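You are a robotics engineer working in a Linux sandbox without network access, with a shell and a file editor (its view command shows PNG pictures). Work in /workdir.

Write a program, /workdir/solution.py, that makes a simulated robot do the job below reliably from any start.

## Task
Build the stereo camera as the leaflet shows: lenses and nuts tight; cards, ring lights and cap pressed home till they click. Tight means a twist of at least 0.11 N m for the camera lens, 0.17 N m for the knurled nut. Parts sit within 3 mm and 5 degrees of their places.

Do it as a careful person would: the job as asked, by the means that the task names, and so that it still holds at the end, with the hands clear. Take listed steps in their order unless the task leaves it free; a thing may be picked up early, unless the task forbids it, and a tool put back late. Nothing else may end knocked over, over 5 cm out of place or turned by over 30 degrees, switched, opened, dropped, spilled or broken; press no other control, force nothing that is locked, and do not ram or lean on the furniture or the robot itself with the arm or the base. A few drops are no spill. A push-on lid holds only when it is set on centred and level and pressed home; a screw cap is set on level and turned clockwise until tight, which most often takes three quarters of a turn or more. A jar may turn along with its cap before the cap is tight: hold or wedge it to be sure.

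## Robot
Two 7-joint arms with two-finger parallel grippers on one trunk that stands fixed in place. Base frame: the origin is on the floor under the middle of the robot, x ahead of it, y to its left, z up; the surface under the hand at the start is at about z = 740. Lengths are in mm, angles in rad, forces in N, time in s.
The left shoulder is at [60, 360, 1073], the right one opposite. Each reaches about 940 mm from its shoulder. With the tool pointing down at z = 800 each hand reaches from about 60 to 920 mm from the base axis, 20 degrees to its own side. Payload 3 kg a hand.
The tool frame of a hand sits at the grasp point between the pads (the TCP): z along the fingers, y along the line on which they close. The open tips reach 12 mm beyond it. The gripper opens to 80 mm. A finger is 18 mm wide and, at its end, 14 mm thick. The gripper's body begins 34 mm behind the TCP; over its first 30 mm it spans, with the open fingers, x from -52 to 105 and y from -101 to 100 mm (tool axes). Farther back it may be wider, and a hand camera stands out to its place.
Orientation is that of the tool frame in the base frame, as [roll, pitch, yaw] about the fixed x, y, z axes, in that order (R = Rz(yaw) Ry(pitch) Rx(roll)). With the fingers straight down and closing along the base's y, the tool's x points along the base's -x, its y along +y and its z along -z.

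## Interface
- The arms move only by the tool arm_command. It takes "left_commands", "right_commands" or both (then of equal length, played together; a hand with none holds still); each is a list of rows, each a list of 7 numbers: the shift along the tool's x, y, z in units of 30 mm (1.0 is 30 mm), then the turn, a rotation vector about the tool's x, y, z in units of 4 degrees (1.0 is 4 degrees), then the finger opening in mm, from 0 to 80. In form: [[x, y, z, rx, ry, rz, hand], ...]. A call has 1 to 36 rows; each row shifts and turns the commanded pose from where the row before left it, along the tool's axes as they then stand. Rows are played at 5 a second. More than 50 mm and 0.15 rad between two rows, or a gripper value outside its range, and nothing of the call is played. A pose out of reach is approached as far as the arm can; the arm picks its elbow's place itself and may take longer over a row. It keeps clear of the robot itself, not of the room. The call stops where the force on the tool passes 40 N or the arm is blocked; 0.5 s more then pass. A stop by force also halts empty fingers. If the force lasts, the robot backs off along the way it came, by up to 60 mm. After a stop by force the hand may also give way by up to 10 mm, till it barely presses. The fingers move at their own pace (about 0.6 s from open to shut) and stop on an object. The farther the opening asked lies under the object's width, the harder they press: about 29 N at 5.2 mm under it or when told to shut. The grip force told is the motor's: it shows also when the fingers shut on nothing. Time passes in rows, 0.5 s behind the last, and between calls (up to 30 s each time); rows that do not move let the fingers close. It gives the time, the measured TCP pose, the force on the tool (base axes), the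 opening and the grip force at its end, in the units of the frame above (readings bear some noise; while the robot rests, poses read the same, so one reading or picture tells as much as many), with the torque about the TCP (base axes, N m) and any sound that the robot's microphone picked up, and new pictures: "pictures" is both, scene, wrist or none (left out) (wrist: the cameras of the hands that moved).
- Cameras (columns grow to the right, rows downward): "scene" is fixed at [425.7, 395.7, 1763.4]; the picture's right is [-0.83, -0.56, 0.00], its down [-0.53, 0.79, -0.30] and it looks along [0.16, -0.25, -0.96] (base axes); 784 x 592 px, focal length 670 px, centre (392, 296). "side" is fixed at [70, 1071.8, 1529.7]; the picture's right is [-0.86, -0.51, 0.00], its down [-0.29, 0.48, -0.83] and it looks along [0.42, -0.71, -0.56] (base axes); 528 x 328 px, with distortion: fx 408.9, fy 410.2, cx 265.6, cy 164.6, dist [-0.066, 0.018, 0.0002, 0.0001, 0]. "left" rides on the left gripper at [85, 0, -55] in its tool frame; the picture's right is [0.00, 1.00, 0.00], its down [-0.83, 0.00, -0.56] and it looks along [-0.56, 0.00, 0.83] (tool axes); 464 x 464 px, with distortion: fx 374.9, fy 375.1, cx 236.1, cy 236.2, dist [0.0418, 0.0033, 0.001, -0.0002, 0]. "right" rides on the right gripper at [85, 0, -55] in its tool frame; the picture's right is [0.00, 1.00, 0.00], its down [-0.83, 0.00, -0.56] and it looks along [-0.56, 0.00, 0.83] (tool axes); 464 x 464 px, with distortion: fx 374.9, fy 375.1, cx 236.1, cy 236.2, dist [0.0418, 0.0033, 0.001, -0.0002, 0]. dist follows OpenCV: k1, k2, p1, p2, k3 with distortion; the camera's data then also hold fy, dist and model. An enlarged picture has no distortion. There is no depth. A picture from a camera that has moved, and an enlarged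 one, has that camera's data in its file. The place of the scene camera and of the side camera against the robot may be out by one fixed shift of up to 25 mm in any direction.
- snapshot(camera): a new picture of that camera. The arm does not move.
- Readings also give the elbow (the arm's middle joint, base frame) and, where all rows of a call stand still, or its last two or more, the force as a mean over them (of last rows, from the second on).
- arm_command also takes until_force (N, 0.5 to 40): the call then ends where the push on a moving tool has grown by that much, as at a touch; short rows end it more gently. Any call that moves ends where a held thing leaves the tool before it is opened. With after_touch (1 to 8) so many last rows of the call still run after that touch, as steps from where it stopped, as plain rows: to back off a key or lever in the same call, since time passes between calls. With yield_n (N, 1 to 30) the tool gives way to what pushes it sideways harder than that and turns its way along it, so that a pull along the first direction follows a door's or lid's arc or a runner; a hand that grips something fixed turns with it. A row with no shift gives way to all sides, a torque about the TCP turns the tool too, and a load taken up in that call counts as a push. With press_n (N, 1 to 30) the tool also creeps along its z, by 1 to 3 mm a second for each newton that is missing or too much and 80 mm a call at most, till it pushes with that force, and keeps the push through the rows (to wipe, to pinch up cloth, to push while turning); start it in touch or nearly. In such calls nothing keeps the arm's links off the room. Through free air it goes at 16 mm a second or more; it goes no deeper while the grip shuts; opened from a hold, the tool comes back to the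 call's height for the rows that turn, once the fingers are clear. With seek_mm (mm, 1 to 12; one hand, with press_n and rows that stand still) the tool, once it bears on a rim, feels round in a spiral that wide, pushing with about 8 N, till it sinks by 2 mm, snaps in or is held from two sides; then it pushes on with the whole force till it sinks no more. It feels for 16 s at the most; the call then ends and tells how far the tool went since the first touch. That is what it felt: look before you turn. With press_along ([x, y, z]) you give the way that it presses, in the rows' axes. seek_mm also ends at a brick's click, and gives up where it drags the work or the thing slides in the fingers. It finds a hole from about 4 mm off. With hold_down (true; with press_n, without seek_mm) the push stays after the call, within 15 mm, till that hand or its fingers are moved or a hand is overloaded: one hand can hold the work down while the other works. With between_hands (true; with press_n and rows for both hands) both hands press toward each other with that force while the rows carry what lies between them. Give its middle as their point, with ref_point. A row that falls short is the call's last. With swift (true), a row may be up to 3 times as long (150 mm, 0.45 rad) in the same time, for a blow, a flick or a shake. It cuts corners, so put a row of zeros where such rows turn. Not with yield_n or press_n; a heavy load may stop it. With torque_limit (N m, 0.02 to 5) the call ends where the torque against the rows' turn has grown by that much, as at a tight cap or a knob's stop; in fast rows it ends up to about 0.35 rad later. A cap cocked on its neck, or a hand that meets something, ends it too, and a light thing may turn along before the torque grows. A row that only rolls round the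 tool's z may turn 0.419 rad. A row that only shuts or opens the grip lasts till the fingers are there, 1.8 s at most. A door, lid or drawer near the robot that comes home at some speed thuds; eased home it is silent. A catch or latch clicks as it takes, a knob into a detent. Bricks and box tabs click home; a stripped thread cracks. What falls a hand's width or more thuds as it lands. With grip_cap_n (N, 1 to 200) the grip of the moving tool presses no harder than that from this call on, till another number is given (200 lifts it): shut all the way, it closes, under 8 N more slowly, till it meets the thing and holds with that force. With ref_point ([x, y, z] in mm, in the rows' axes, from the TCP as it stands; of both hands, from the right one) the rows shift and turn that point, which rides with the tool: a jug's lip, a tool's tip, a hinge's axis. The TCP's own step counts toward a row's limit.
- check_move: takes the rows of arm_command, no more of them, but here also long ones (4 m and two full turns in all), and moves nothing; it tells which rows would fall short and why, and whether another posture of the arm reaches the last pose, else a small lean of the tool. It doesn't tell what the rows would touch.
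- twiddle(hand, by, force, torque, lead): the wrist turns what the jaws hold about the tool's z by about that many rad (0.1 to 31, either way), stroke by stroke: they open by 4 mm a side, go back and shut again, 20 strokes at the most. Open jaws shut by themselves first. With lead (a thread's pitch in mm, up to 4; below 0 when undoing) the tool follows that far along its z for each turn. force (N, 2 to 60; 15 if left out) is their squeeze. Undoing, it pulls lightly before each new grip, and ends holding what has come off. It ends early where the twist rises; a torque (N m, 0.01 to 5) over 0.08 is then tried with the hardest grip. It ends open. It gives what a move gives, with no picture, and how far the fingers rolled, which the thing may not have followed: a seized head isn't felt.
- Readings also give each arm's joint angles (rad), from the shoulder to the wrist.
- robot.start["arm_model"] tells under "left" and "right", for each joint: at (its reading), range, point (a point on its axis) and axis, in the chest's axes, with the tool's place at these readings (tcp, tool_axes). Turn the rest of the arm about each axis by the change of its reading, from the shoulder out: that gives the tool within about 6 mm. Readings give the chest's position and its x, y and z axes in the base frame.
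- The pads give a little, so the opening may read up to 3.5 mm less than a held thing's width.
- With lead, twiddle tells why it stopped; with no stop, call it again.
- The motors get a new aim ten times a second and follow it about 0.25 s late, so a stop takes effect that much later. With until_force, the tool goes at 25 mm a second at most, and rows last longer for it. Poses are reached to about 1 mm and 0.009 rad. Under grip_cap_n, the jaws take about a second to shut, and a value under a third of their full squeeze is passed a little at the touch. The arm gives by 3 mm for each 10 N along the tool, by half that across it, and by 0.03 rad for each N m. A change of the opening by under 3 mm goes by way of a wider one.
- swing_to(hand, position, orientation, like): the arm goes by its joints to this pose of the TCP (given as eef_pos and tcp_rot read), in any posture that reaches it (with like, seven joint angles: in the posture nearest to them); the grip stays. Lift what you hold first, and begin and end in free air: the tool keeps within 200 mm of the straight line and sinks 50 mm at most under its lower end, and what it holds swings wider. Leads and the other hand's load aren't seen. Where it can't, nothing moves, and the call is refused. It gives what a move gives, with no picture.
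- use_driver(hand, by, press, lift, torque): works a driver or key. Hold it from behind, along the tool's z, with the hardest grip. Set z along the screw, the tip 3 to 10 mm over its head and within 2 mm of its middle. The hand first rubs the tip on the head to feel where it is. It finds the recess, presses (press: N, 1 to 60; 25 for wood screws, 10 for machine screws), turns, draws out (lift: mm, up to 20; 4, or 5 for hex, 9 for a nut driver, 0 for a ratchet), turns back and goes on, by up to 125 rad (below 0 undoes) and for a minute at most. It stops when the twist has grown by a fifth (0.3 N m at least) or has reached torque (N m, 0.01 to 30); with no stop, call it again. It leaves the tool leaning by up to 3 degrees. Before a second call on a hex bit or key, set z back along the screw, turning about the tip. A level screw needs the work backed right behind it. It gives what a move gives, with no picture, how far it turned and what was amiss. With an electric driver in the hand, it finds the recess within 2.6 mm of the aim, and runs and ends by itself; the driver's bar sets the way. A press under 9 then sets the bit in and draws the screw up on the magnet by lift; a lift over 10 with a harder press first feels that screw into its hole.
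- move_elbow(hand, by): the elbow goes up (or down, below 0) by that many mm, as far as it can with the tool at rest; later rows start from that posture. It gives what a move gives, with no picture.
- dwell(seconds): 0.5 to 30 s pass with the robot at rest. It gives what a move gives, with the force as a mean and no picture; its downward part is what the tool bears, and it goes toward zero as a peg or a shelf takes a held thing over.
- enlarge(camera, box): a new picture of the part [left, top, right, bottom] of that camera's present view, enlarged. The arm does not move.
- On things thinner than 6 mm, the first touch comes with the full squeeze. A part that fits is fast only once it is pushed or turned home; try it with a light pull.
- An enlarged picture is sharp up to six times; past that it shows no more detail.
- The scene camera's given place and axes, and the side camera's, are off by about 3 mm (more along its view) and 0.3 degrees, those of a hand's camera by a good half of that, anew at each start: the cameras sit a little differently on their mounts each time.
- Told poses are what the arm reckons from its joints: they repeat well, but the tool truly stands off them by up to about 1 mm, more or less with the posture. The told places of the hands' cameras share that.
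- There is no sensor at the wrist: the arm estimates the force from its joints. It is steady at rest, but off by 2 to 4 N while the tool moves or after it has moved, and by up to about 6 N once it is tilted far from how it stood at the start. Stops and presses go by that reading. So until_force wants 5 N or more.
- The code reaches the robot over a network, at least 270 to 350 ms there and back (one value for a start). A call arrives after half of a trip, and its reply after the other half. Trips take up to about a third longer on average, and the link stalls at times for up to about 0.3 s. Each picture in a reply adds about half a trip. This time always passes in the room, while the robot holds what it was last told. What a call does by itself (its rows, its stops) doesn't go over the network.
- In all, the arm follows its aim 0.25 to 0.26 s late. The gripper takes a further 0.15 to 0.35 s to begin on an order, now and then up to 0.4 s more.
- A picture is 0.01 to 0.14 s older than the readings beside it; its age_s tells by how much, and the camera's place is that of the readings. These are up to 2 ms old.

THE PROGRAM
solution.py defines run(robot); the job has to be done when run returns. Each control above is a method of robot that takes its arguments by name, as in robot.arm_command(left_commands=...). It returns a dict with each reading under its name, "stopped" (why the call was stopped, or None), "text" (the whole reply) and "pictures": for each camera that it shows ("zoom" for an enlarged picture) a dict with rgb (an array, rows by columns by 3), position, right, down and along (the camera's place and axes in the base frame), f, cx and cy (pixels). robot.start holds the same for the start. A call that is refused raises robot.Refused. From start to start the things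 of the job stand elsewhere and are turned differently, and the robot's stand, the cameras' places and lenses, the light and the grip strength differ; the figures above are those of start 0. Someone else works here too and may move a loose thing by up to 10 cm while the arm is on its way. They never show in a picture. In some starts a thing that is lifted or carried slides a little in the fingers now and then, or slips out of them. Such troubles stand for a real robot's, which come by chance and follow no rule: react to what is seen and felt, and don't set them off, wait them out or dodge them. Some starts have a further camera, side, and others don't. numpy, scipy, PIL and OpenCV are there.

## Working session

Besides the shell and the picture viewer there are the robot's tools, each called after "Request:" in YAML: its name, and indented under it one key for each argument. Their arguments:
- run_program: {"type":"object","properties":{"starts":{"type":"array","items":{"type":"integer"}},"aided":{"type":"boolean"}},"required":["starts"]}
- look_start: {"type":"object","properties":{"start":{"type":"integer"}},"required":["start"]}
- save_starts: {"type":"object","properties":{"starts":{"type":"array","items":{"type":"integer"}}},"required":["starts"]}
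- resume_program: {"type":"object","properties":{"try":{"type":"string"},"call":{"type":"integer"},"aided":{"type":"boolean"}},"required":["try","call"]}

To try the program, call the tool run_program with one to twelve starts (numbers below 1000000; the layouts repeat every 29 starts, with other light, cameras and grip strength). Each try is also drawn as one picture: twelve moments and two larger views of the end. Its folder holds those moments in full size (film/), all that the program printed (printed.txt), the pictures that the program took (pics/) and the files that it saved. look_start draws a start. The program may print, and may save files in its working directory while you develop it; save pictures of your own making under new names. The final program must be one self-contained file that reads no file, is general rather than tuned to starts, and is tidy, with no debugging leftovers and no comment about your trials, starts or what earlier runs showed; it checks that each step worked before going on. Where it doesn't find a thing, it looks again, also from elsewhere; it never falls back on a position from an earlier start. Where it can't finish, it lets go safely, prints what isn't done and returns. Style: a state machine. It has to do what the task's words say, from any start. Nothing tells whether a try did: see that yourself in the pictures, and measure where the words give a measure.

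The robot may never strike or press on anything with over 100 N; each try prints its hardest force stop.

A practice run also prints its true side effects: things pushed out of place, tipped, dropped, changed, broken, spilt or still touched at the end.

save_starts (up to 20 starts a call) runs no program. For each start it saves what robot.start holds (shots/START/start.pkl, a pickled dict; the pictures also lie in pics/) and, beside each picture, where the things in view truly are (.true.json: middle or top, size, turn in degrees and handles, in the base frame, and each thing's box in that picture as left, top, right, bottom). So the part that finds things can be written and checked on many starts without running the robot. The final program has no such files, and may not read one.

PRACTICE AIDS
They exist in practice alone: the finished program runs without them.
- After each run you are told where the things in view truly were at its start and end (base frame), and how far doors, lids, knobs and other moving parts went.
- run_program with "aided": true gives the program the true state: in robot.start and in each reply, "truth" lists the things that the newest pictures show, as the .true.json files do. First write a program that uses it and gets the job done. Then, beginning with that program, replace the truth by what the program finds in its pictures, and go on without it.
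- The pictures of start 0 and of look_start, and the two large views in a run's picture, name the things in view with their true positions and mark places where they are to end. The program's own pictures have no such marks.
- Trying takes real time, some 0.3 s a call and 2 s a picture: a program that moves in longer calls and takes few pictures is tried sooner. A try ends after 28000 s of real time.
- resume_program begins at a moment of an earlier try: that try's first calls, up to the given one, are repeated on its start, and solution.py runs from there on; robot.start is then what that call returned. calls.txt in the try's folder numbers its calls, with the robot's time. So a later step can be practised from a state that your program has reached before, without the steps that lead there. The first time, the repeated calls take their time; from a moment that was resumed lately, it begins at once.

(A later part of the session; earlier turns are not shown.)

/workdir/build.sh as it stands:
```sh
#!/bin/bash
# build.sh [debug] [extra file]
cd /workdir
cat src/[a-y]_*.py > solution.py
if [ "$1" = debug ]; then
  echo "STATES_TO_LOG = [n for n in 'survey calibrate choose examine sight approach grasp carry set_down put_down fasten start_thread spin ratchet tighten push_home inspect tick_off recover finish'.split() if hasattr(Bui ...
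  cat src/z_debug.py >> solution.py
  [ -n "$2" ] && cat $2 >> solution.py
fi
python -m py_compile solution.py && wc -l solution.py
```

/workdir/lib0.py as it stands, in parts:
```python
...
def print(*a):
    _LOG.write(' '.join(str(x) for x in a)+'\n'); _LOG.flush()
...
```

View /workdir/v/a.png

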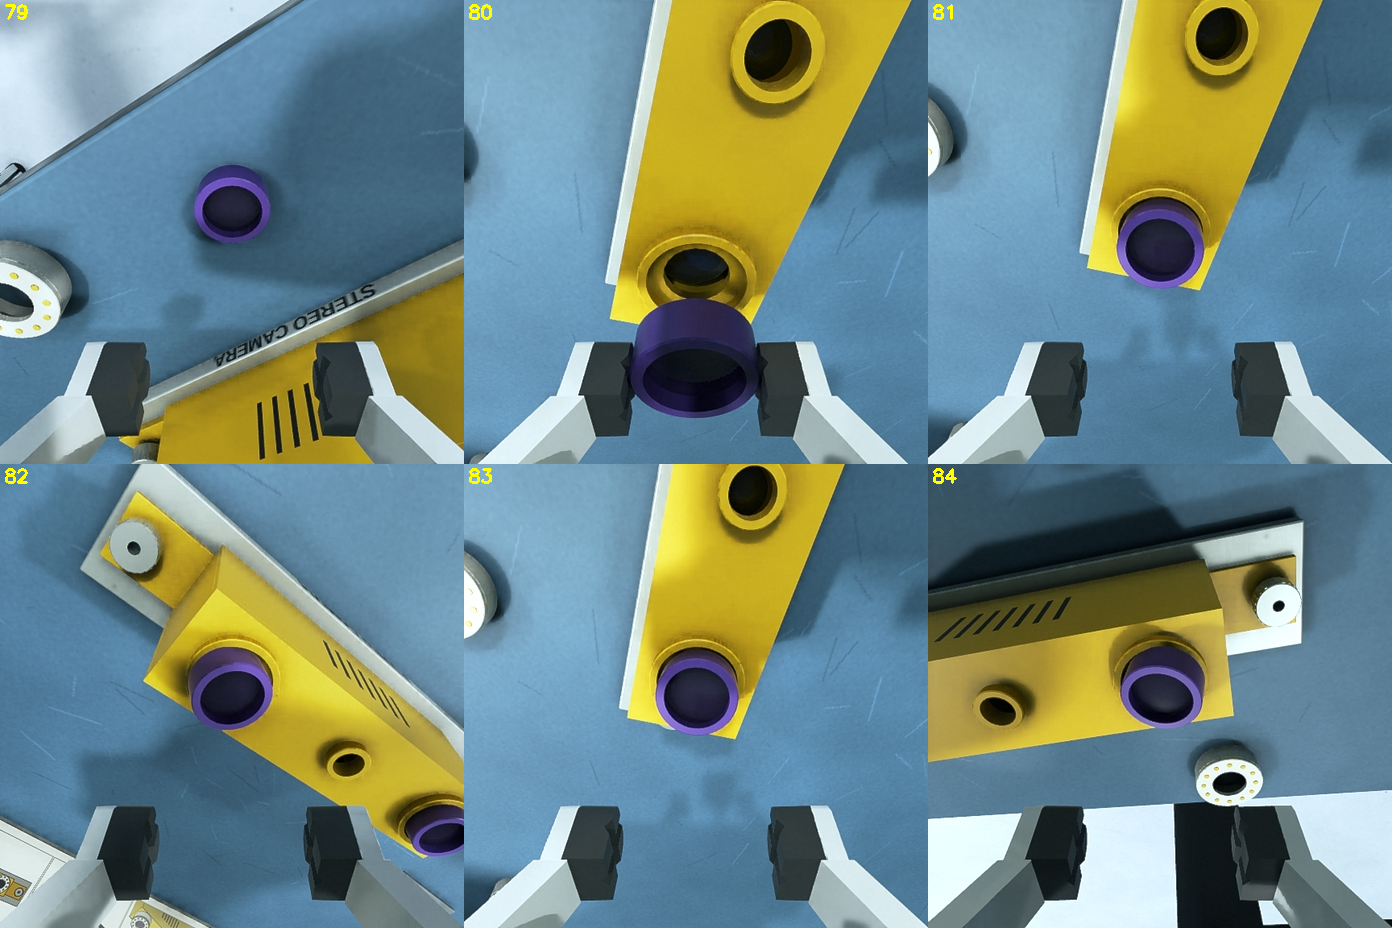

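View /workdir/runs/031_start238/film.png

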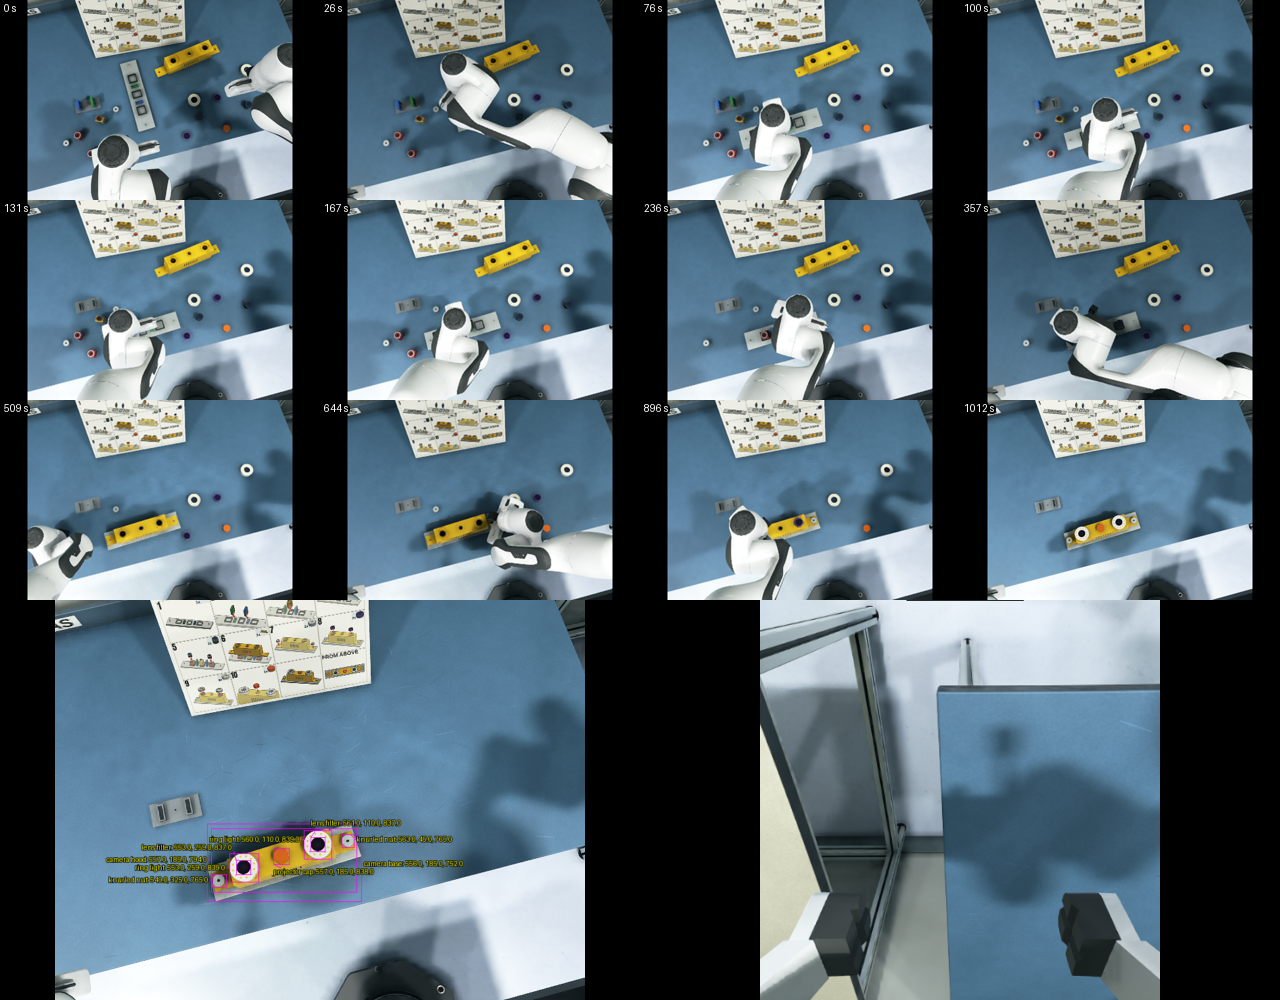

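```bash
cd /workdir && export OMP_NUM_THREADS=1 && ./build.sh debug >/dev/null && timeout 500 python fake.py 5 2>&1 | tail -3; ./build.sh && awk 'length>100{print FILENAME": "FNR}' solution.py; (python -m pyflakes solution.py || true) 2>&1 | head; grep -n -E "open\(|pickle|truth|log\(|print\(|TODO|start[0-9]" solution.py; python - <<'E'
import ast,re,collections
src=open('/workdir/solution.py').read(); tree=ast.parse(src)
names=collections.Counter(re.findall(r'[A-Za-z_][A-Za-z_0-9]*',src))
defs=[n.name for n in ast.walk(tree) if isinstance(n,(ast.FunctionDef,ast.ClassDef))]+[t.id for n in tree.body if isinstance(n,ast.Assign) for tt in n.targets for t in ast.walk(tt) if isinstance(t,ast.Name)]
print('unused',[d for d in defs if names[d]<2])
print('longest',sorted(((n.end_lineno-n.lineno+1,n.name) for n in ast.walk(tree) if isinstance(n,ast.FunctionDef)),reverse=True)[:6])
E
grep -n "#" solution.py | grep -v -- "-----" | cut -c1-140
```

```text
seated 15 t 848.400000000034
2341 solution.py
python3.13: No module named pyflakes
277:    return np.log(np.asarray(rgb, np.float32) + 12)
1771:                print(f'Setback: {trouble}')
1775:            print(f'Not done: {kind}')
unused ['__post_init__']
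longest [(46, 'identify'), (38, 'tiltings'), (33, 'fit'), (33, '__init__'), (29, 'set_down'), (27, 'landing')]
19:# Shapes
145:# Each shape stands on z = 0. The base's x runs along it, from the green slot to the blue one.
174:# How well it is known where and how a thing lies.
273:# Fitting shapes to pictures
522:# Finding things on the table
528:CAST = np.array([0.12, 0.05])   # the hue that grey things have once a picture is balanced
531:# The colours told apart in wide views, each with the least share of its full depth that counts.
723:# Telling how a part lies
924:        if kind == 'filter' and axes[2, 2] < 0:     # it is the same either way up
936:# The arms
938:# A pose is [x, y, z, yaw, tilt, roll]. At zero angles the fingers point down and close along y,
939:# with the camera on the robot's side. A tilt above zero raises the camera.
941:# Paces, in mm and degrees a row.
945:FREE_AIR = 1040                 # a height at which an arm may swing about
946:WOUND = 1.5                     # rad; joints turned further than this may run into their ends
1165:# Planning
1171:    width: float                # between the pads
1172:    tips: float                 # height of the fingertips above its foot
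1173:    period: float = 15          # the hand may be turned by any multiple of this
1174:    across: float = 0           # yaw of the hand against the part
1185:    height: float               # of its foot above the table once it is home
1186:    depth: float                # how far above that it may first bear on a rim
1187:    entered: float = 2.5        # within this of home, it has passed that rim
1188:    host: str = 'base'          # what it sits in
1197:    torque: float               # N m to tighten it with
1198:    stroke: float               # degrees that the hand turns from where it sets the part on
1202:# The first grip seats a part. A second one, by a round top, only moves it about the table.
1230:# The opening asked for, less a part's width. A part that slips from a gentle hold is not shot away.
1233:MOST_RETRIES = 3                # with a part in hand, before it is taken back
1235:# The leaflet's steps: each part, and its place along the base.
1253:WRIST_SWEEP = skin([block('hand', 240, 240, -141, -140)], 40.0)     # if it may hang to either side
1332:    is_tumble: bool = False     # the part is put down as planned and left to settle
1333:    is_resumed: bool = False    # the part is in its seat already
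1354:# A part that lies on its side or upside down is taken with the hand tilted one way and put down
1355:# with it tilted the other way. That turns it by a quarter, less a little that it falls by itself.
1360:        'filter': 14, 'ring light': 24, 'cap': 12}      # how far from its axis both ends are solid
1368:    face: np.ndarray            # the direction of a face that lies between these sides
1369:    touch: np.ndarray           # points, midway between the sides, where they can be touched
1371:    wall: tuple = (0, 0, 0)     # the direction of a face at the centre that bars the fingers
1381:    up: np.ndarray              # in the part's axes
1626:        if any(pinch.wall):     # the part may swivel till the wall meets the fingertips
1680:        if part.is_long:        # it may settle well to one side
1723:# The state machine
1729:CLEAR_HEIGHT = TABLE + 92       # above any loose part
1730:SEATED = 2.2                    # how far from home a part may be seen and count as there
1731:MOST_SETBACKS, MOST_CHOICES = 16, 50    # for one step
1733:# Where to try a card's slot, along and across it.
1737:# Where the hands look from, as [x, y, z, yaw, tilt]: first from the robot's side, then from others.
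1908:            part.position[2] -= rise * (0 < rise < 3)   # the arm knows heights better than that
2154:        if 'card' in kind:          # rubbing on the rim would swivel it in the fingers
2161:        elif kind in THREADS:       # a harder push would drag the base
```

Request:
run_program:
  starts: [263,266,268,20,21,22,23,24,25,26,27,28]

```text
start 263: the program ran to its end; ended at 1014 s after 358 calls; force stops 0; side effects: none; picture: runs/032_start263/film.png
truly, at the start (base frame, mm): camera base middle [703.0, 86.0, 752.0], turned -89.0 degrees; camera cube middle [531.0, 439.0, 759.0], turned -112.0 degrees; camera cube middle [557.0, 523.0, 759.0], turned 86.0 degrees; pattern projector middle [741.0, 450.0, 771.0], turned -24.0 degrees; camera hood middle [847.0, 64.0, 782.0], turned -91.0 degrees; lens filter middle [569.0, -230.0, 747.0], turned -91.0 degrees; lens filter middle [550.0, -300.0, 747.0], turned -125.0 degrees; image card middle [775.0, 310.0, 769.0], turned -90.0 degrees; power card middle [775.0, 370.0, 769.0], turned -90.0 degrees; camera lens middle [541.0, -55.0, 755.0], turned -29.0 degrees; camera lens middle [508.0, -214.0, 755.0], turned -115.0 degrees; knurled nut middle [837.0, 401.0, 748.0], turned -95.0 degrees; ring light middle [762.0, -423.0, 749.0], turned 72.0 degrees; knurled nut middle [612.0, 341.0, 748.0], turned -93.0 degrees; ring light middle [775.0, -268.0, 749.0], turned 12.0 degrees; projector cap middle [685.0, -223.0, 747.0], turned 111.0 degrees
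truly, at the end (base frame, mm): camera base middle [704.0, 88.0, 752.0], turned -90.0 degrees; camera cube middle [704.0, 163.0, 771.0], turned 180.0 degrees; camera cube middle [703.0, 12.0, 771.0], turned 0.0 degrees; pattern projector middle [704.0, 88.0, 783.0], turned -90.0 degrees; camera hood middle [703.0, 88.0, 794.0], turned -90.0 degrees; lens filter middle [702.0, 163.0, 837.0], turned -61.0 degrees; lens filter middle [703.0, 14.0, 837.0], turned -95.0 degrees; image card middle [704.0, 126.0, 776.0], turned -90.0 degrees; power card middle [704.0, 50.0, 776.0], turned -90.0 degrees; camera lens middle [704.0, 163.0, 801.0], turned 43.0 degrees; camera lens middle [703.0, 12.0, 801.0], turned -59.0 degrees; knurled nut middle [704.0, 228.0, 765.0], turned -160.0 degrees; ring light middle [703.0, 13.0, 839.0], turned 117.0 degrees; knurled nut middle [703.0, -52.0, 765.0], turned -10.0 degrees; ring light middle [703.0, 163.0, 839.0], turned 28.0 degrees; projector cap middle [703.0, 88.0, 838.0], turned 126.0 degrees
Setback: the fingers did not get hold of the cube

start 266: the program ran to its end; ended at 1093 s after 410 calls; force stops 0; side effects: none; picture: runs/032_start266/film.png
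truly, at the start (base frame, mm): camera base middle [640.0, 46.0, 752.0], turned 82.0 degrees; camera cube middle [778.0, 406.0, 759.0], turned 46.0 degrees; camera cube middle [915.0, 325.0, 759.0], turned -58.0 degrees; pattern projector middle [682.0, 251.0, 771.0], turned -87.0 degrees; camera hood middle [841.0, 36.0, 782.0], turned -97.0 degrees; lens filter middle [616.0, -188.0, 747.0], turned 40.0 degrees; lens filter middle [738.0, 3.0, 747.0], turned 10.0 degrees; image card middle [825.0, 260.0, 769.0], turned -90.0 degrees; power card middle [825.0, 320.0, 769.0], turned -90.0 degrees; camera lens middle [800.0, -221.0, 755.0], turned -117.0 degrees; camera lens middle [586.0, -406.0, 755.0], turned -70.0 degrees; knurled nut middle [877.0, 420.0, 748.0], turned -68.0 degrees; ring light middle [735.0, -242.0, 749.0], turned -3.0 degrees; knurled nut middle [679.0, 369.0, 748.0], turned -94.0 degrees; ring light middle [781.0, -326.0, 749.0], turned -88.0 degrees; projector cap middle [856.0, -396.0, 747.0], turned 87.0 degrees
truly, at the end (base frame, mm): camera base middle [640.0, 45.0, 752.0], turned 82.0 degrees; camera cube middle [629.0, -29.0, 771.0], turned -8.0 degrees; camera cube middle [651.0, 120.0, 771.0], turned -9.0 degrees; pattern projector middle [640.0, 46.0, 783.0], turned -98.0 degrees; camera hood middle [640.0, 44.0, 794.0], turned -98.0 degrees; lens filter middle [629.0, -30.0, 837.0], turned 61.0 degrees; lens filter middle [651.0, 119.0, 837.0], turned 122.0 degrees; image card middle [634.0, 8.0, 776.0], turned -98.0 degrees; power card middle [645.0, 83.0, 776.0], turned -98.0 degrees; camera lens middle [629.0, -29.0, 801.0], turned -55.0 degrees; camera lens middle [651.0, 120.0, 801.0], turned 7.0 degrees; knurled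 nut middle [660.0, 184.0, 765.0], turned -147.0 degrees; ring light middle [651.0, 119.0, 839.0], turned 18.0 degrees; knurled nut middle [620.0, -93.0, 765.0], turned 176.0 degrees; ring light middle [629.0, -30.0, 839.0], turned -53.0 degrees; projector cap middle [640.0, 44.0, 838.0], turned 154.0 degrees
Setback: the fingers did not get hold of the nut

start 268: the program ran to its end; ended at 1216 s after 468 calls; force stops 0; side effects: none; picture: runs/032_start268/film.png
truly, at the start (base frame, mm): camera base middle [660.0, 54.0, 752.0], turned -89.0 degrees; camera cube middle [604.0, 290.0, 759.0], turned -105.0 degrees; camera cube middle [571.0, 488.0, 759.0], turned 50.0 degrees; pattern projector middle [715.0, 516.0, 771.0], turned 26.0 degrees; camera hood middle [778.0, 35.0, 782.0], turned 90.0 degrees; lens filter middle [552.0, -128.0, 747.0], turned -41.0 degrees; lens filter middle [573.0, -437.0, 747.0], turned -26.0 degrees; image card middle [775.0, 260.0, 769.0], turned -90.0 degrees; power card middle [775.0, 320.0, 769.0], turned -90.0 degrees; camera lens middle [775.0, -258.0, 755.0], turned 79.0 degrees; camera lens middle [886.0, -179.0, 755.0], turned -160.0 degrees; knurled nut middle [888.0, 264.0, 748.0], turned 127.0 degrees; ring light middle [904.0, -278.0, 749.0], turned -75.0 degrees; knurled nut middle [665.0, 373.0, 748.0], turned -158.0 degrees; ring light middle [641.0, -314.0, 749.0], turned 106.0 degrees; projector cap middle [818.0, -194.0, 747.0], turned -99.0 degrees
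truly, at the end (base frame, mm): camera base middle [660.0, 56.0, 752.0], turned -89.0 degrees; camera cube middle [661.0, -20.0, 771.0], turned -180.0 degrees; camera cube middle [659.0, 131.0, 771.0], turned 1.0 degrees; pattern projector middle [660.0, 56.0, 783.0], turned -89.0 degrees; camera hood middle [660.0, 56.0, 794.0], turned 91.0 degrees; lens filter middle [659.0, 131.0, 837.0], turned -17.0 degrees; lens filter middle [661.0, -19.0, 837.0], turned 19.0 degrees; image card middle [660.0, 94.0, 776.0], turned -89.0 degrees; power card middle [660.0, 18.0, 776.0], turned -89.0 degrees; camera lens middle [659.0, 131.0, 801.0], turned 151.0 degrees; camera lens middle [661.0, -20.0, 801.0], turned -75.0 degrees; knurled nut middle [661.0, -84.0, 765.0], turned 130.0 degrees; ring light middle [661.0, -19.0, 839.0], turned -45.0 degrees; knurled nut middle [659.0, 196.0, 765.0], turned 136.0 degrees; ring light middle [659.0, 131.0, 839.0], turned 152.0 degrees; projector cap middle [660.0, 56.0, 838.0], turned -68.0 degrees
Setback: the lens has left the fingers
Setback: the hood has left the fingers
Setback: the left arm was stopped in row 1 (right hand): the held thing left the tool
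Setback: the fingers did not get hold of the hood

start 20: the program ran to its end; ended at 1342 s after 572 calls; force stops 0; side effects: none; picture: runs/032_start20/film.png
truly, at the start (base frame, mm): camera base middle [680.0, 0.0, 752.0], turned -90.0 degrees; camera cube middle [598.0, 195.0, 759.0], turned 180.0 degrees; camera cube middle [571.0, 422.0, 759.0], turned 97.0 degrees; pattern projector middle [777.0, 159.0, 771.0], turned -167.0 degrees; camera hood middle [869.0, 30.0, 782.0], turned 85.0 degrees; lens filter middle [595.0, -311.0, 747.0], turned 0.0 degrees; lens filter middle [771.0, -308.0, 747.0], turned 157.0 degrees; image card middle [775.0, 260.0, 769.0], turned -90.0 degrees; power card middle [775.0, 320.0, 769.0], turned -90.0 degrees; camera lens middle [651.0, -302.0, 755.0], turned -151.0 degrees; camera lens middle [596.0, -47.0, 755.0], turned 134.0 degrees; knurled nut middle [536.0, 210.0, 748.0], turned -171.0 degrees; ring light middle [595.0, -220.0, 749.0], turned -132.0 degrees; knurled nut middle [546.0, 65.0, 748.0], turned -115.0 degrees; ring light middle [642.0, -429.0, 749.0], turned -162.0 degrees; projector cap middle [751.0, -12.0, 747.0], turned 93.0 degrees
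truly, at the end (base frame, mm): camera base middle [681.0, 4.0, 752.0], turned -91.0 degrees; camera cube middle [682.0, 79.0, 771.0], turned 179.0 degrees; camera cube middle [680.0, -71.0, 771.0], turned -1.0 degrees; pattern projector middle [681.0, 4.0, 783.0], turned 89.0 degrees; camera hood middle [681.0, 5.0, 794.0], turned 89.0 degrees; lens filter middle [680.0, -69.0, 837.0], turned 29.0 degrees; lens filter middle [682.0, 80.0, 837.0], turned -174.0 degrees; image card middle [681.0, 42.0, 776.0], turned -91.0 degrees; power card middle [680.0, -34.0, 776.0], turned -91.0 degrees; camera lens middle [682.0, 79.0, 801.0], turned -80.0 degrees; camera lens middle [680.0, -71.0, 801.0], turned -154.0 degrees; knurled nut middle [679.0, -136.0, 765.0], turned -130.0 degrees; ring light middle [682.0, 80.0, 839.0], turned -122.0 degrees; knurled nut middle [683.0, 144.0, 765.0], turned -151.0 degrees; ring light middle [680.0, -70.0, 839.0], turned -133.0 degrees; projector cap middle [751.0, -12.0, 747.0], turned 93.0 degrees
Setback: there is no way to fetch a cap
Setback: there is no way to fetch a cap
Setback: there is no way to fetch a cap
Setback: there is no way to fetch a cap
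Setback: there is no way to fetch a cap
Setback: there is no way to fetch a cap
Setback: there is no way to fetch a cap
Setback: there is no way to fetch a cap
Setback: there is no way to fetch a cap
Setback: there is no way to fetch a cap
Setback: there is no way to fetch a cap
Setback: there is no way to fetch a cap
Setback: there is no way to fetch a cap
Setback: there is no way to fetch a cap
Setback: there is no way to fetch a cap
Setback: there is no way to fetch a cap
Setback: there is no way to fetch a cap
Not done: cap

start 21: the program ran to its end; ended at 1056 s after 361 calls; force stops 0; side effects: none; picture: runs/032_start21/film.png
truly, at the start (base frame, mm): camera base middle [560.0, 179.0, 752.0], turned -91.0 degrees; camera cube middle [443.0, 510.0, 759.0], turned 4.0 degrees; camera cube middle [421.0, 413.0, 759.0], turned 83.0 degrees; pattern projector middle [583.0, 680.0, 771.0], turned 26.0 degrees; camera hood middle [704.0, 245.0, 782.0], turned -70.0 degrees; lens filter middle [508.0, -34.0, 747.0], turned 155.0 degrees; lens filter middle [696.0, -8.0, 747.0], turned -77.0 degrees; image card middle [675.0, 460.0, 769.0], turned -90.0 degrees; power card middle [675.0, 520.0, 769.0], turned -90.0 degrees; camera lens middle [455.0, -124.0, 755.0], turned 145.0 degrees; camera lens middle [438.0, 249.0, 755.0], turned -33.0 degrees; knurled nut middle [590.0, 384.0, 748.0], turned 22.0 degrees; ring light middle [545.0, -163.0, 749.0], turned -54.0 degrees; knurled nut middle [789.0, 460.0, 748.0], turned 178.0 degrees; ring light middle [462.0, 57.0, 749.0], turned -176.0 degrees; projector cap middle [699.0, -106.0, 747.0], turned -89.0 degrees
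truly, at the end (base frame, mm): camera base middle [560.0, 181.0, 752.0], turned -91.0 degrees; camera cube middle [562.0, 256.0, 771.0], turned -91.0 degrees; camera cube middle [558.0, 105.0, 771.0], turned -1.0 degrees; pattern projector middle [560.0, 180.0, 783.0], turned -91.0 degrees; camera hood middle [559.0, 181.0, 794.0], turned -91.0 degrees; lens filter middle [558.0, 106.0, 837.0], turned 168.0 degrees; lens filter middle [562.0, 256.0, 837.0], turned -64.0 degrees; image card middle [561.0, 219.0, 776.0], turned -91.0 degrees; power card middle [559.0, 143.0, 776.0], turned -91.0 degrees; camera lens middle [558.0, 105.0, 801.0], turned -161.0 degrees; camera lens middle [562.0, 256.0, 801.0], turned 6.0 degrees; knurled nut middle [556.0, 41.0, 765.0], turned 53.0 degrees; ring light middle [561.0, 256.0, 839.0], turned -25.0 degrees; knurled nut middle [563.0, 320.0, 765.0], turned 142.0 degrees; ring light middle [558.0, 106.0, 839.0], turned -148.0 degrees; projector cap middle [559.0, 181.0, 838.0], turned -76.0 degrees

start 22: the program ran to its end; ended at 1107 s after 424 calls; force stops 0; side effects: none; picture: runs/032_start22/film.png
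truly, at the start (base frame, mm): camera base middle [595.0, 75.0, 752.0], turned 93.0 degrees; camera cube middle [769.0, 442.0, 759.0], turned -108.0 degrees; camera cube middle [757.0, 338.0, 759.0], turned 92.0 degrees; pattern projector middle [809.0, 228.0, 771.0], turned 131.0 degrees; camera hood middle [698.0, 143.0, 782.0], turned -89.0 degrees; lens filter middle [476.0, -93.0, 747.0], turned -60.0 degrees; lens filter middle [446.0, 114.0, 747.0], turned -160.0 degrees; image card middle [675.0, 410.0, 769.0], turned -90.0 degrees; power card middle [675.0, 470.0, 769.0], turned -90.0 degrees; camera lens middle [495.0, -156.0, 755.0], turned -78.0 degrees; camera lens middle [773.0, -41.0, 755.0], turned 85.0 degrees; knurled nut middle [424.0, 532.0, 748.0], turned -17.0 degrees; ring light middle [784.0, 77.0, 749.0], turned -174.0 degrees; knurled nut middle [574.0, 425.0, 748.0], turned 119.0 degrees; ring light middle [687.0, -163.0, 749.0], turned 94.0 degrees; projector cap middle [499.0, -254.0, 747.0], turned -128.0 degrees
truly, at the end (base frame, mm): camera base middle [596.0, 74.0, 752.0], turned 93.0 degrees; camera cube middle [599.0, -1.0, 771.0], turned -177.0 degrees; camera cube middle [592.0, 149.0, 771.0], turned 93.0 degrees; pattern projector middle [596.0, 74.0, 783.0], turned 93.0 degrees; camera hood middle [596.0, 73.0, 794.0], turned -87.0 degrees; lens filter middle [600.0, -2.0, 837.0], turned -58.0 degrees; lens filter middle [593.0, 147.0, 837.0], turned -157.0 degrees; image card middle [597.0, 36.0, 776.0], turned -87.0 degrees; power card middle [594.0, 112.0, 776.0], turned -87.0 degrees; camera lens middle [599.0, -1.0, 801.0], turned -35.0 degrees; camera lens middle [592.0, 149.0, 801.0], turned 143.0 degrees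; knurled nut middle [602.0, -66.0, 765.0], turned -62.0 degrees; ring light middle [593.0, 148.0, 839.0], turned -171.0 degrees; knurled nut middle [589.0, 214.0, 765.0], turned 86.0 degrees; ring light middle [600.0, -2.0, 839.0], turned 111.0 degrees; projector cap middle [596.0, 73.0, 838.0], turned -110.0 degrees
Setback: the lens is not where it was thought to be
Setback: the fingers did not get hold of the hood
Setback: the hood does not go in

start 23: the program ran to its end; ended at 1025 s after 351 calls; force stops 0; side effects: none; picture: runs/032_start23/film.png
truly, at the start (base frame, mm): camera base middle [694.0, 4.0, 752.0], turned -91.0 degrees; camera cube middle [695.0, 413.0, 759.0], turned 98.0 degrees; camera cube middle [522.0, 92.0, 759.0], turned 122.0 degrees; pattern projector middle [609.0, 131.0, 771.0], turned 7.0 degrees; camera hood middle [800.0, 51.0, 782.0], turned -90.0 degrees; lens filter middle [565.0, -85.0, 747.0], turned -147.0 degrees; lens filter middle [755.0, -323.0, 747.0], turned 150.0 degrees; image card middle [775.0, 260.0, 769.0], turned -90.0 degrees; power card middle [775.0, 320.0, 769.0], turned -90.0 degrees; camera lens middle [823.0, -170.0, 755.0], turned -135.0 degrees; camera lens middle [683.0, -211.0, 755.0], turned -124.0 degrees; knurled nut middle [687.0, 493.0, 748.0], turned -65.0 degrees; ring light middle [634.0, -290.0, 749.0], turned 121.0 degrees; knurled nut middle [709.0, 367.0, 748.0], turned 8.0 degrees; ring light middle [553.0, -373.0, 749.0], turned 91.0 degrees; projector cap middle [549.0, -198.0, 747.0], turned -9.0 degrees
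truly, at the end (base frame, mm): camera base middle [694.0, 5.0, 752.0], turned -93.0 degrees; camera cube middle [691.0, -70.0, 771.0], turned 87.0 degrees; camera cube middle [698.0, 80.0, 771.0], turned 87.0 degrees; pattern projector middle [694.0, 5.0, 783.0], turned -93.0 degrees; camera hood middle [695.0, 6.0, 794.0], turned -93.0 degrees; lens filter middle [699.0, 80.0, 837.0], turned -179.0 degrees; lens filter middle [692.0, -69.0, 837.0], turned 178.0 degrees; image card middle [696.0, 43.0, 776.0], turned -93.0 degrees; power card middle [692.0, -33.0, 776.0], turned -93.0 degrees; camera lens middle [698.0, 80.0, 801.0], turned -69.0 degrees; knurled nut middle [688.0, -135.0, 765.0], turned -38.0 degrees; ring light middle [698.0, 80.0, 839.0], turned 148.0 degrees; knurled nut middle [701.0, 145.0, 765.0], turned -71.0 degrees; ring light middle [691.0, -69.0, 839.0], turned 118.0 degrees; projector cap middle [695.0, 6.0, 838.0], turned 18.0 degrees

start 24: the program ran to its end; ended at 1064 s after 366 calls; force stops 0; side effects: none; picture: runs/032_start24/film.png
truly, at the start (base frame, mm): camera base middle [665.0, 127.0, 752.0], turned -91.0 degrees; camera cube middle [750.0, 578.0, 759.0], turned -65.0 degrees; camera cube middle [562.0, 357.0, 759.0], turned 102.0 degrees; pattern projector middle [764.0, 488.0, 771.0], turned -144.0 degrees; camera hood middle [881.0, 74.0, 782.0], turned 95.0 degrees; lens filter middle [830.0, -290.0, 747.0], turned 179.0 degrees; lens filter middle [582.0, 40.0, 747.0], turned 141.0 degrees; image card middle [775.0, 360.0, 769.0], turned -90.0 degrees; power card middle [775.0, 420.0, 769.0], turned -90.0 degrees; camera lens middle [869.0, -127.0, 755.0], turned -153.0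 degrees; camera lens middle [573.0, -183.0, 755.0], turned -75.0 degrees; knurled nut middle [634.0, 340.0, 748.0], turned -24.0 degrees; ring light middle [757.0, 65.0, 749.0], turned -4.0 degrees; knurled nut middle [636.0, 472.0, 748.0], turned 106.0 degrees; ring light middle [728.0, -176.0, 749.0], turned 102.0 degrees; projector cap middle [670.0, -309.0, 747.0], turned -62.0 degrees
truly, at the end (base frame, mm): camera base middle [664.0, 128.0, 752.0], turned -91.0 degrees; camera cube middle [663.0, 53.0, 771.0], turned -91.0 degrees; camera cube middle [666.0, 203.0, 771.0], turned 89.0 degrees; pattern projector middle [665.0, 128.0, 783.0], turned 89.0 degrees; camera hood middle [665.0, 129.0, 794.0], turned 89.0 degrees; lens filter middle [666.0, 203.0, 837.0], turned 179.0 degrees; lens filter middle [664.0, 53.0, 837.0], turned 84.0 degrees; image card middle [665.0, 166.0, 776.0], turned -91.0 degrees; power card middle [664.0, 90.0, 776.0], turned -91.0 degrees; camera lens middle [663.0, 53.0, 801.0], turned -81.0 degrees; camera lens middle [666.0, 203.0, 801.0], turned -2.0 degrees; knurled nut middle [662.0, -12.0, 765.0], turned -12.0 degrees; ring light middle [666.0, 204.0, 839.0], turned 101.0 degrees; knurled nut middle [667.0, 268.0, 765.0], turned 45.0 degrees; ring light middle [664.0, 54.0, 839.0], turned 102.0 degrees; projector cap middle [665.0, 129.0, 838.0], turned -33.0 degrees

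start 25: the program ran to its end; ended at 1093 s after 399 calls; force stops 0; side effects: none; picture: runs/032_start25/film.png
truly, at the start (base frame, mm): camera base middle [680.0, 100.0, 752.0], turned -90.0 degrees; camera cube middle [585.0, 116.0, 759.0], turned -33.0 degrees; camera cube middle [520.0, 89.0, 759.0], turned -161.0 degrees; pattern projector middle [563.0, 203.0, 771.0], turned 52.0 degrees; camera hood middle [783.0, 103.0, 782.0], turned -86.0 degrees; lens filter middle [897.0, -162.0, 747.0], turned 141.0 degrees; lens filter middle [563.0, -69.0, 747.0], turned -101.0 degrees; image card middle [775.0, 360.0, 769.0], turned -90.0 degrees; power card middle [775.0, 420.0, 769.0], turned -90.0 degrees; camera lens middle [694.0, -110.0, 755.0], turned -15.0 degrees; camera lens middle [716.0, -161.0, 755.0], turned -5.0 degrees; knurled nut middle [678.0, 394.0, 748.0], turned -148.0 degrees; ring light middle [817.0, -125.0, 749.0], turned -143.0 degrees; knurled nut middle [710.0, 310.0, 748.0], turned -75.0 degrees; ring light middle [583.0, -163.0, 749.0], turned -147.0 degrees; projector cap middle [664.0, -260.0, 747.0], turned 108.0 degrees
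truly, at the end (base frame, mm): camera base middle [681.0, 100.0, 752.0], turned -91.0 degrees; camera cube middle [680.0, 25.0, 771.0], turned -91.0 degrees; camera cube middle [683.0, 175.0, 771.0], turned 179.0 degrees; pattern projector middle [681.0, 100.0, 783.0], turned 89.0 degrees; camera hood middle [682.0, 100.0, 794.0], turned -91.0 degrees; lens filter middle [680.0, 26.0, 837.0], turned -175.0 degrees; lens filter middle [683.0, 175.0, 837.0], turned -75.0 degrees; image card middle [682.0, 138.0, 776.0], turned -91.0 degrees; power card middle [681.0, 62.0, 776.0], turned -91.0 degrees; camera lens middle [683.0, 175.0, 801.0], turned 39.0 degrees; camera lens middle [680.0, 25.0, 801.0], turned 49.0 degrees; knurled nut middle [684.0, 240.0, 765.0], turned 134.0 degrees; ring light middle [680.0, 25.0, 839.0], turned -99.0 degrees; knurled nut middle [679.0, -40.0, 765.0], turned 6.0 degrees; ring light middle [683.0, 175.0, 839.0], turned -118.0 degrees; projector cap middle [682.0, 100.0, 838.0], turned 137.0 degrees

start 26: the program ran to its end; ended at 1474 s after 629 calls; force stops 0; side effects: none; picture: runs/032_start26/film.png
truly, at the start (base frame, mm): camera base middle [744.0, 79.0, 752.0], turned -90.0 degrees; camera cube middle [585.0, 119.0, 759.0], turned -141.0 degrees; camera cube middle [847.0, 487.0, 759.0], turned 32.0 degrees; pattern projector middle [644.0, 128.0, 771.0], turned -123.0 degrees; camera hood middle [837.0, 117.0, 782.0], turned -91.0 degrees; lens filter middle [626.0, -164.0, 747.0], turned 73.0 degrees; lens filter middle [832.0, -341.0, 747.0], turned -62.0 degrees; image card middle [825.0, 360.0, 769.0], turned -90.0 degrees; power card middle [825.0, 420.0, 769.0], turned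 -90.0 degrees; camera lens middle [656.0, 51.0, 755.0], turned -85.0 degrees; camera lens middle [624.0, -24.0, 755.0], turned -26.0 degrees; knurled nut middle [652.0, 279.0, 748.0], turned -142.0 degrees; ring light middle [697.0, -247.0, 749.0], turned 9.0 degrees; knurled nut middle [740.0, 391.0, 748.0], turned 34.0 degrees; ring light middle [901.0, -192.0, 749.0], turned -107.0 degrees; projector cap middle [626.0, -234.0, 747.0], turned -88.0 degrees
truly, at the end (base frame, mm): camera base middle [748.0, 79.0, 752.0], turned -92.0 degrees; camera cube middle [750.0, 154.0, 771.0], turned 178.0 degrees; camera cube middle [745.0, 4.0, 771.0], turned -2.0 degrees; pattern projector middle [748.0, 79.0, 783.0], turned -92.0 degrees; camera hood middle [748.0, 80.0, 794.0], turned -92.0 degrees; lens filter middle [750.0, 155.0, 837.0], turned 86.0 degrees; lens filter middle [746.0, 5.0, 837.0], turned -31.0 degrees; image card middle [749.0, 117.0, 776.0], turned 88.0 degrees; power card middle [747.0, 42.0, 776.0], turned -93.0 degrees; camera lens middle [745.0, 4.0, 801.0], turned -16.0 degrees; camera lens middle [750.0, 154.0, 801.0], turned 45.0 degrees; knurled nut middle [743.0, -60.0, 765.0], turned -94.0 degrees; ring light middle [750.0, 155.0, 839.0], turned 36.0 degrees; knurled nut middle [753.0, 219.0, 765.0], turned -53.0 degrees; ring light middle [745.0, 5.0, 839.0], turned -50.0 degrees; projector cap middle [748.0, 80.0, 838.0], turned -120.0 degrees
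Setback: the green card has left the fingers
Setback: the fingers did not get hold of the green card
Setback: the green card has left the fingers
Setback: the left arm was stopped in row 1 (right hand): the held thing left the tool
Setback: the green card has left the fingers
Setback: the nut has left the fingers
Setback: the fingers did not get hold of the nut
Setback: the nut is not where it was thought to be

start 27: the program ran to its end; ended at 1173 s after 446 calls; force stops 0; side effects: none; picture: runs/032_start27/film.png
truly, at the start (base frame, mm): camera base middle [644.0, 119.0, 752.0], turned -80.0 degrees; camera cube middle [599.0, 582.0, 759.0], turned -42.0 degrees; camera cube middle [470.0, 281.0, 759.0], turned 33.0 degrees; pattern projector middle [685.0, 478.0, 771.0], turned -49.0 degrees; camera hood middle [802.0, 97.0, 782.0], turned 101.0 degrees; lens filter middle [577.0, -226.0, 747.0], turned 95.0 degrees; lens filter middle [521.0, 150.0, 747.0], turned 47.0 degrees; image card middle [725.0, 360.0, 769.0], turned -90.0 degrees; power card middle [725.0, 420.0, 769.0], turned -90.0 degrees; camera lens middle [535.0, -312.0, 755.0], turned 117.0 degrees; camera lens middle [555.0, -105.0, 755.0], turned -68.0 degrees; knurled nut middle [540.0, 355.0, 748.0], turned -107.0 degrees; ring light middle [709.0, -314.0, 749.0], turned -128.0 degrees; knurled nut middle [851.0, 347.0, 748.0], turned 142.0 degrees; ring light middle [744.0, -128.0, 749.0], turned 3.0 degrees; projector cap middle [514.0, 69.0, 747.0], turned 135.0 degrees
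truly, at the end (base frame, mm): camera base middle [646.0, 121.0, 752.0], turned -82.0 degrees; camera cube middle [657.0, 46.0, 771.0], turned -82.0 degrees; camera cube middle [635.0, 194.0, 771.0], turned 8.0 degrees; pattern projector middle [646.0, 120.0, 783.0], turned -81.0 degrees; camera hood middle [647.0, 122.0, 794.0], turned 99.0 degrees; lens filter middle [658.0, 47.0, 837.0], turned 119.0 degrees; lens filter middle [636.0, 196.0, 837.0], turned -4.0 degrees; image card middle [641.0, 158.0, 776.0], turned -81.0 degrees; power card middle [652.0, 83.0, 776.0], turned -81.0 degrees; camera lens middle [657.0, 46.0, 801.0], turned -163.0 degrees; camera lens middle [635.0, 194.0, 801.0], turned -12.0 degrees; knurled nut middle [667.0, -18.0, 765.0], turned -60.0 degrees; ring light middle [658.0, 47.0, 839.0], turned -89.0 degrees; knurled nut middle [626.0, 259.0, 765.0], turned 115.0 degrees; ring light middle [635.0, 196.0, 839.0], turned -3.0 degrees; projector cap middle [647.0, 122.0, 838.0], turned 143.0 degrees
Setback: the projector has left the fingers
Setback: the fingers did not get hold of the hood
Setback: the nut has left the fingers

start 28: the program ran to its end; ended at 981 s after 346 calls; force stops 0; side effects: none; picture: runs/032_start28/film.png
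truly, at the start (base frame, mm): camera base middle [645.0, 108.0, 752.0], turned -94.0 degrees; camera cube middle [535.0, 393.0, 759.0], turned -109.0 degrees; camera cube middle [655.0, 379.0, 759.0], turned 52.0 degrees; pattern projector middle [831.0, 267.0, 771.0], turned -45.0 degrees; camera hood middle [787.0, -67.0, 782.0], turned -89.0 degrees; lens filter middle [547.0, 13.0, 747.0], turned -78.0 degrees; lens filter middle [646.0, -403.0, 747.0], turned -22.0 degrees; image card middle [725.0, 360.0, 769.0], turned -90.0 degrees; power card middle [725.0, 420.0, 769.0], turned -90.0 degrees; camera lens middle [547.0, 77.0, 755.0], turned 171.0 degrees; camera lens middle [641.0, -130.0, 755.0], turned 152.0 degrees; knurled nut middle [780.0, 384.0, 748.0], turned 46.0 degrees; ring light middle [599.0, -236.0, 749.0], turned 58.0 degrees; knurled nut middle [531.0, 209.0, 748.0], turned 62.0 degrees; ring light middle [702.0, -272.0, 749.0], turned -36.0 degrees; projector cap middle [503.0, -345.0, 747.0], turned 164.0 degrees
truly, at the end (base frame, mm): camera base middle [645.0, 108.0, 752.0], turned -95.0 degrees; camera cube middle [639.0, 34.0, 771.0], turned 175.0 degrees; camera cube middle [652.0, 183.0, 771.0], turned -5.0 degrees; pattern projector middle [646.0, 108.0, 783.0], turned -95.0 degrees; camera hood middle [645.0, 109.0, 794.0], turned -95.0 degrees; lens filter middle [638.0, 33.0, 837.0], turned -54.0 degrees; lens filter middle [651.0, 183.0, 837.0], turned 2.0 degrees; image card middle [649.0, 146.0, 776.0], turned -95.0 degrees; power card middle [642.0, 70.0, 776.0], turned -95.0 degrees; camera lens middle [652.0, 183.0, 801.0], turned -78.0 degrees; camera lens middle [639.0, 34.0, 801.0], turned -140.0 degrees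; knurled nut middle [658.0, 248.0, 765.0], turned -22.0 degrees; ring light middle [651.0, 183.0, 839.0], turned 69.0 degrees; knurled nut middle [633.0, -31.0, 765.0], turned 113.0 degrees; ring light middle [638.0, 34.0, 839.0], turned -11.0 degrees; projector cap middle [645.0, 109.0, 838.0], turned -157.0 degrees
```

View /workdir/runs/032_start20/film.png

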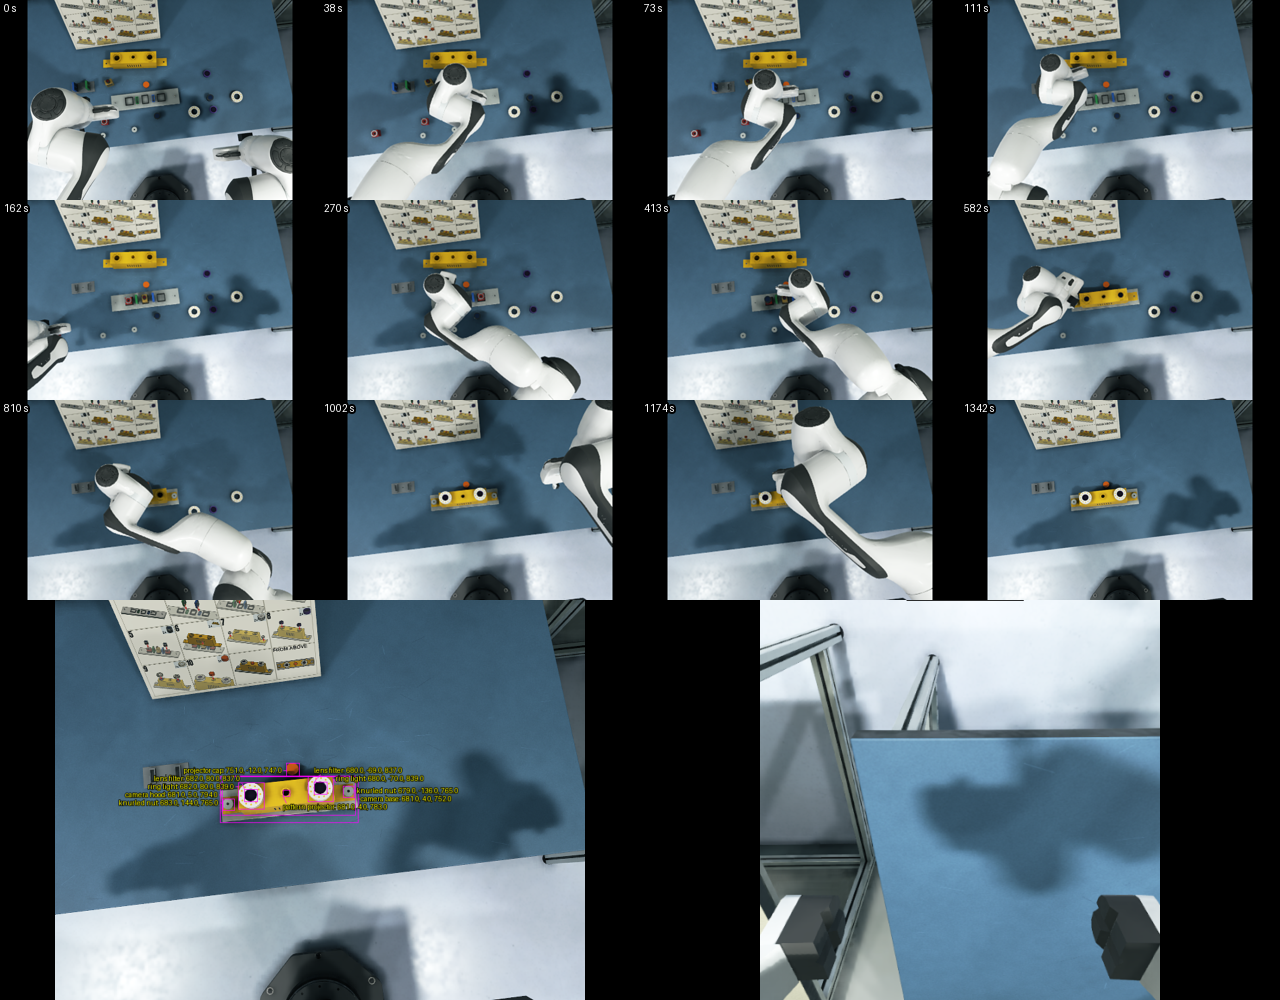

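Request:
save_starts:
  starts: [20,21,22,23,24,25,26,27,28]

```text
shots/20: start.pkl, pics/000_scene.true.json, pics/000_right.true.json, pics/000_left.true.json, pics/000_side.true.json
shots/21: start.pkl, pics/000_scene.true.json, pics/000_right.true.json, pics/000_left.true.json, pics/000_side.true.json
shots/22: start.pkl, pics/000_scene.true.json, pics/000_right.true.json, pics/000_left.true.json, pics/000_side.true.json
shots/23: start.pkl, pics/000_scene.true.json, pics/000_right.true.json, pics/000_left.true.json, pics/000_side.true.json
shots/24: start.pkl, pics/000_scene.true.json, pics/000_right.true.json, pics/000_left.true.json, pics/000_side.true.json
shots/25: start.pkl, pics/000_scene.true.json, pics/000_right.true.json, pics/000_left.true.json, pics/000_side.true.json
shots/26: start.pkl, pics/000_scene.true.json, pics/000_right.true.json, pics/000_left.true.json, pics/000_side.true.json
shots/27: start.pkl, pics/000_scene.true.json, pics/000_right.true.json, pics/000_left.true.json, pics/000_side.true.json
shots/28: start.pkl, pics/000_scene.true.json, pics/000_right.true.json, pics/000_left.true.json, pics/000_side.true.json
```

```bash
cd /workdir && cp -r src src_032 && cp solution.py solution_032.py; cat t5.py; head -5 runs/032_start268/calls.txt; grep -n -i -E "left the tool" runs/032_start268/calls.txt runs/032_start26/calls.txt | cut -c1-250; ls runs/032_start268
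```

```text
from dev import *
import json
class Fake:
    def __init__(s,st): s.start=st
def layout(s):
    T={}
    for f in glob.glob(f'/workdir/shots/{s}/pics/*.true.json'):
        for t in json.load(open(f))['things']: T[(t['name'],tuple(t['centre']))]=t
    return [from_truth(t) for t in T.values()]
LEAF={1:((932,224),16),2:((919,268),-1),3:((927,118),6),4:((985,66),-4),6:((923,102),-4),8:((898,-149),-15),11:((1015,-6),-6)}
def simulate(s,things=None,verbose=True):
    st=pickle.load(open(f'/workdir/shots/0/start.pkl','rb')); arms=[Arm(Fake(st),h) for h in ('left','right')]
    T=things or layout(s); base=[t for t in T if t.kind=='base'][0]; loose=[t for t in T if t is not base]
    fixed=[standing('holder',*np.mean([t.position[:2] for t in T if 'card' in t.kind],0),90)]
    hood=[t for t in T if t.kind=='hood'][0]
    fixed.append(leaflet_board(*LEAF.get(s,((max(915,hood.position[0]+85,*[t.position[0]+75 for t in T if abs(t.position[1]-hood.position[1])<230]),hood.position[1]),0)),420))
    top=(GRID[...,0]>base.position[0]*0+min(t.position[0] for t in T)-30)&(GRID[...,1]>-520)&(GRID[...,1]<760)
    mounted=[]; out=[]; t0=time.time(); ok=True
    for step in STEPS:
        for k in range(4):
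            P=Planner(arms,loose,[base]+mounted+fixed,top,[])
            m=P.next_move(base,nominal_seat(base,step),not mounted)
            if m is None: out.append('FAIL '+step[0]); ok=False; break
            tag=m.arm.side[0].upper()+':'+m.part.kind[:4]+('' if m.is_step else '>(%d,%d,%d)'%(*m.target.position[:2],m.target.yaw))+(' t%d'%m.pick[4] if m.pick[4] else '')+(' KNOB' if m.width!=GRIPS[m.part.kind][0].width else '')+(' c%.0f'%m.cost if m.cost>(9 if m.is_step else 20) else '')
            out.append(tag) if not m.is_step or m.cost>9 else None
            if m.part is base: base=m.target; continue
            loose.remove(m.part)
            if m.is_step: mounted.append(m.target); break
            loose.append(m.target)
        if m is None or not m.is_step: ok=False; break
    if verbose or not ok: print(s,'%.0fs'%(time.time()-t0),'; '.join(out),flush=True)
    return ok
if __name__=='__main__':
    for s in map(int,sys.argv[1:]): simulate(s)
1 1.9 s arm_command
2 3.8 s arm_command
3 4.1 s enlarge
4 6.3 s arm_command
5 6.6 s enlarge
calls.txt
film
film.png
pics
printed.txt
solution.py
```

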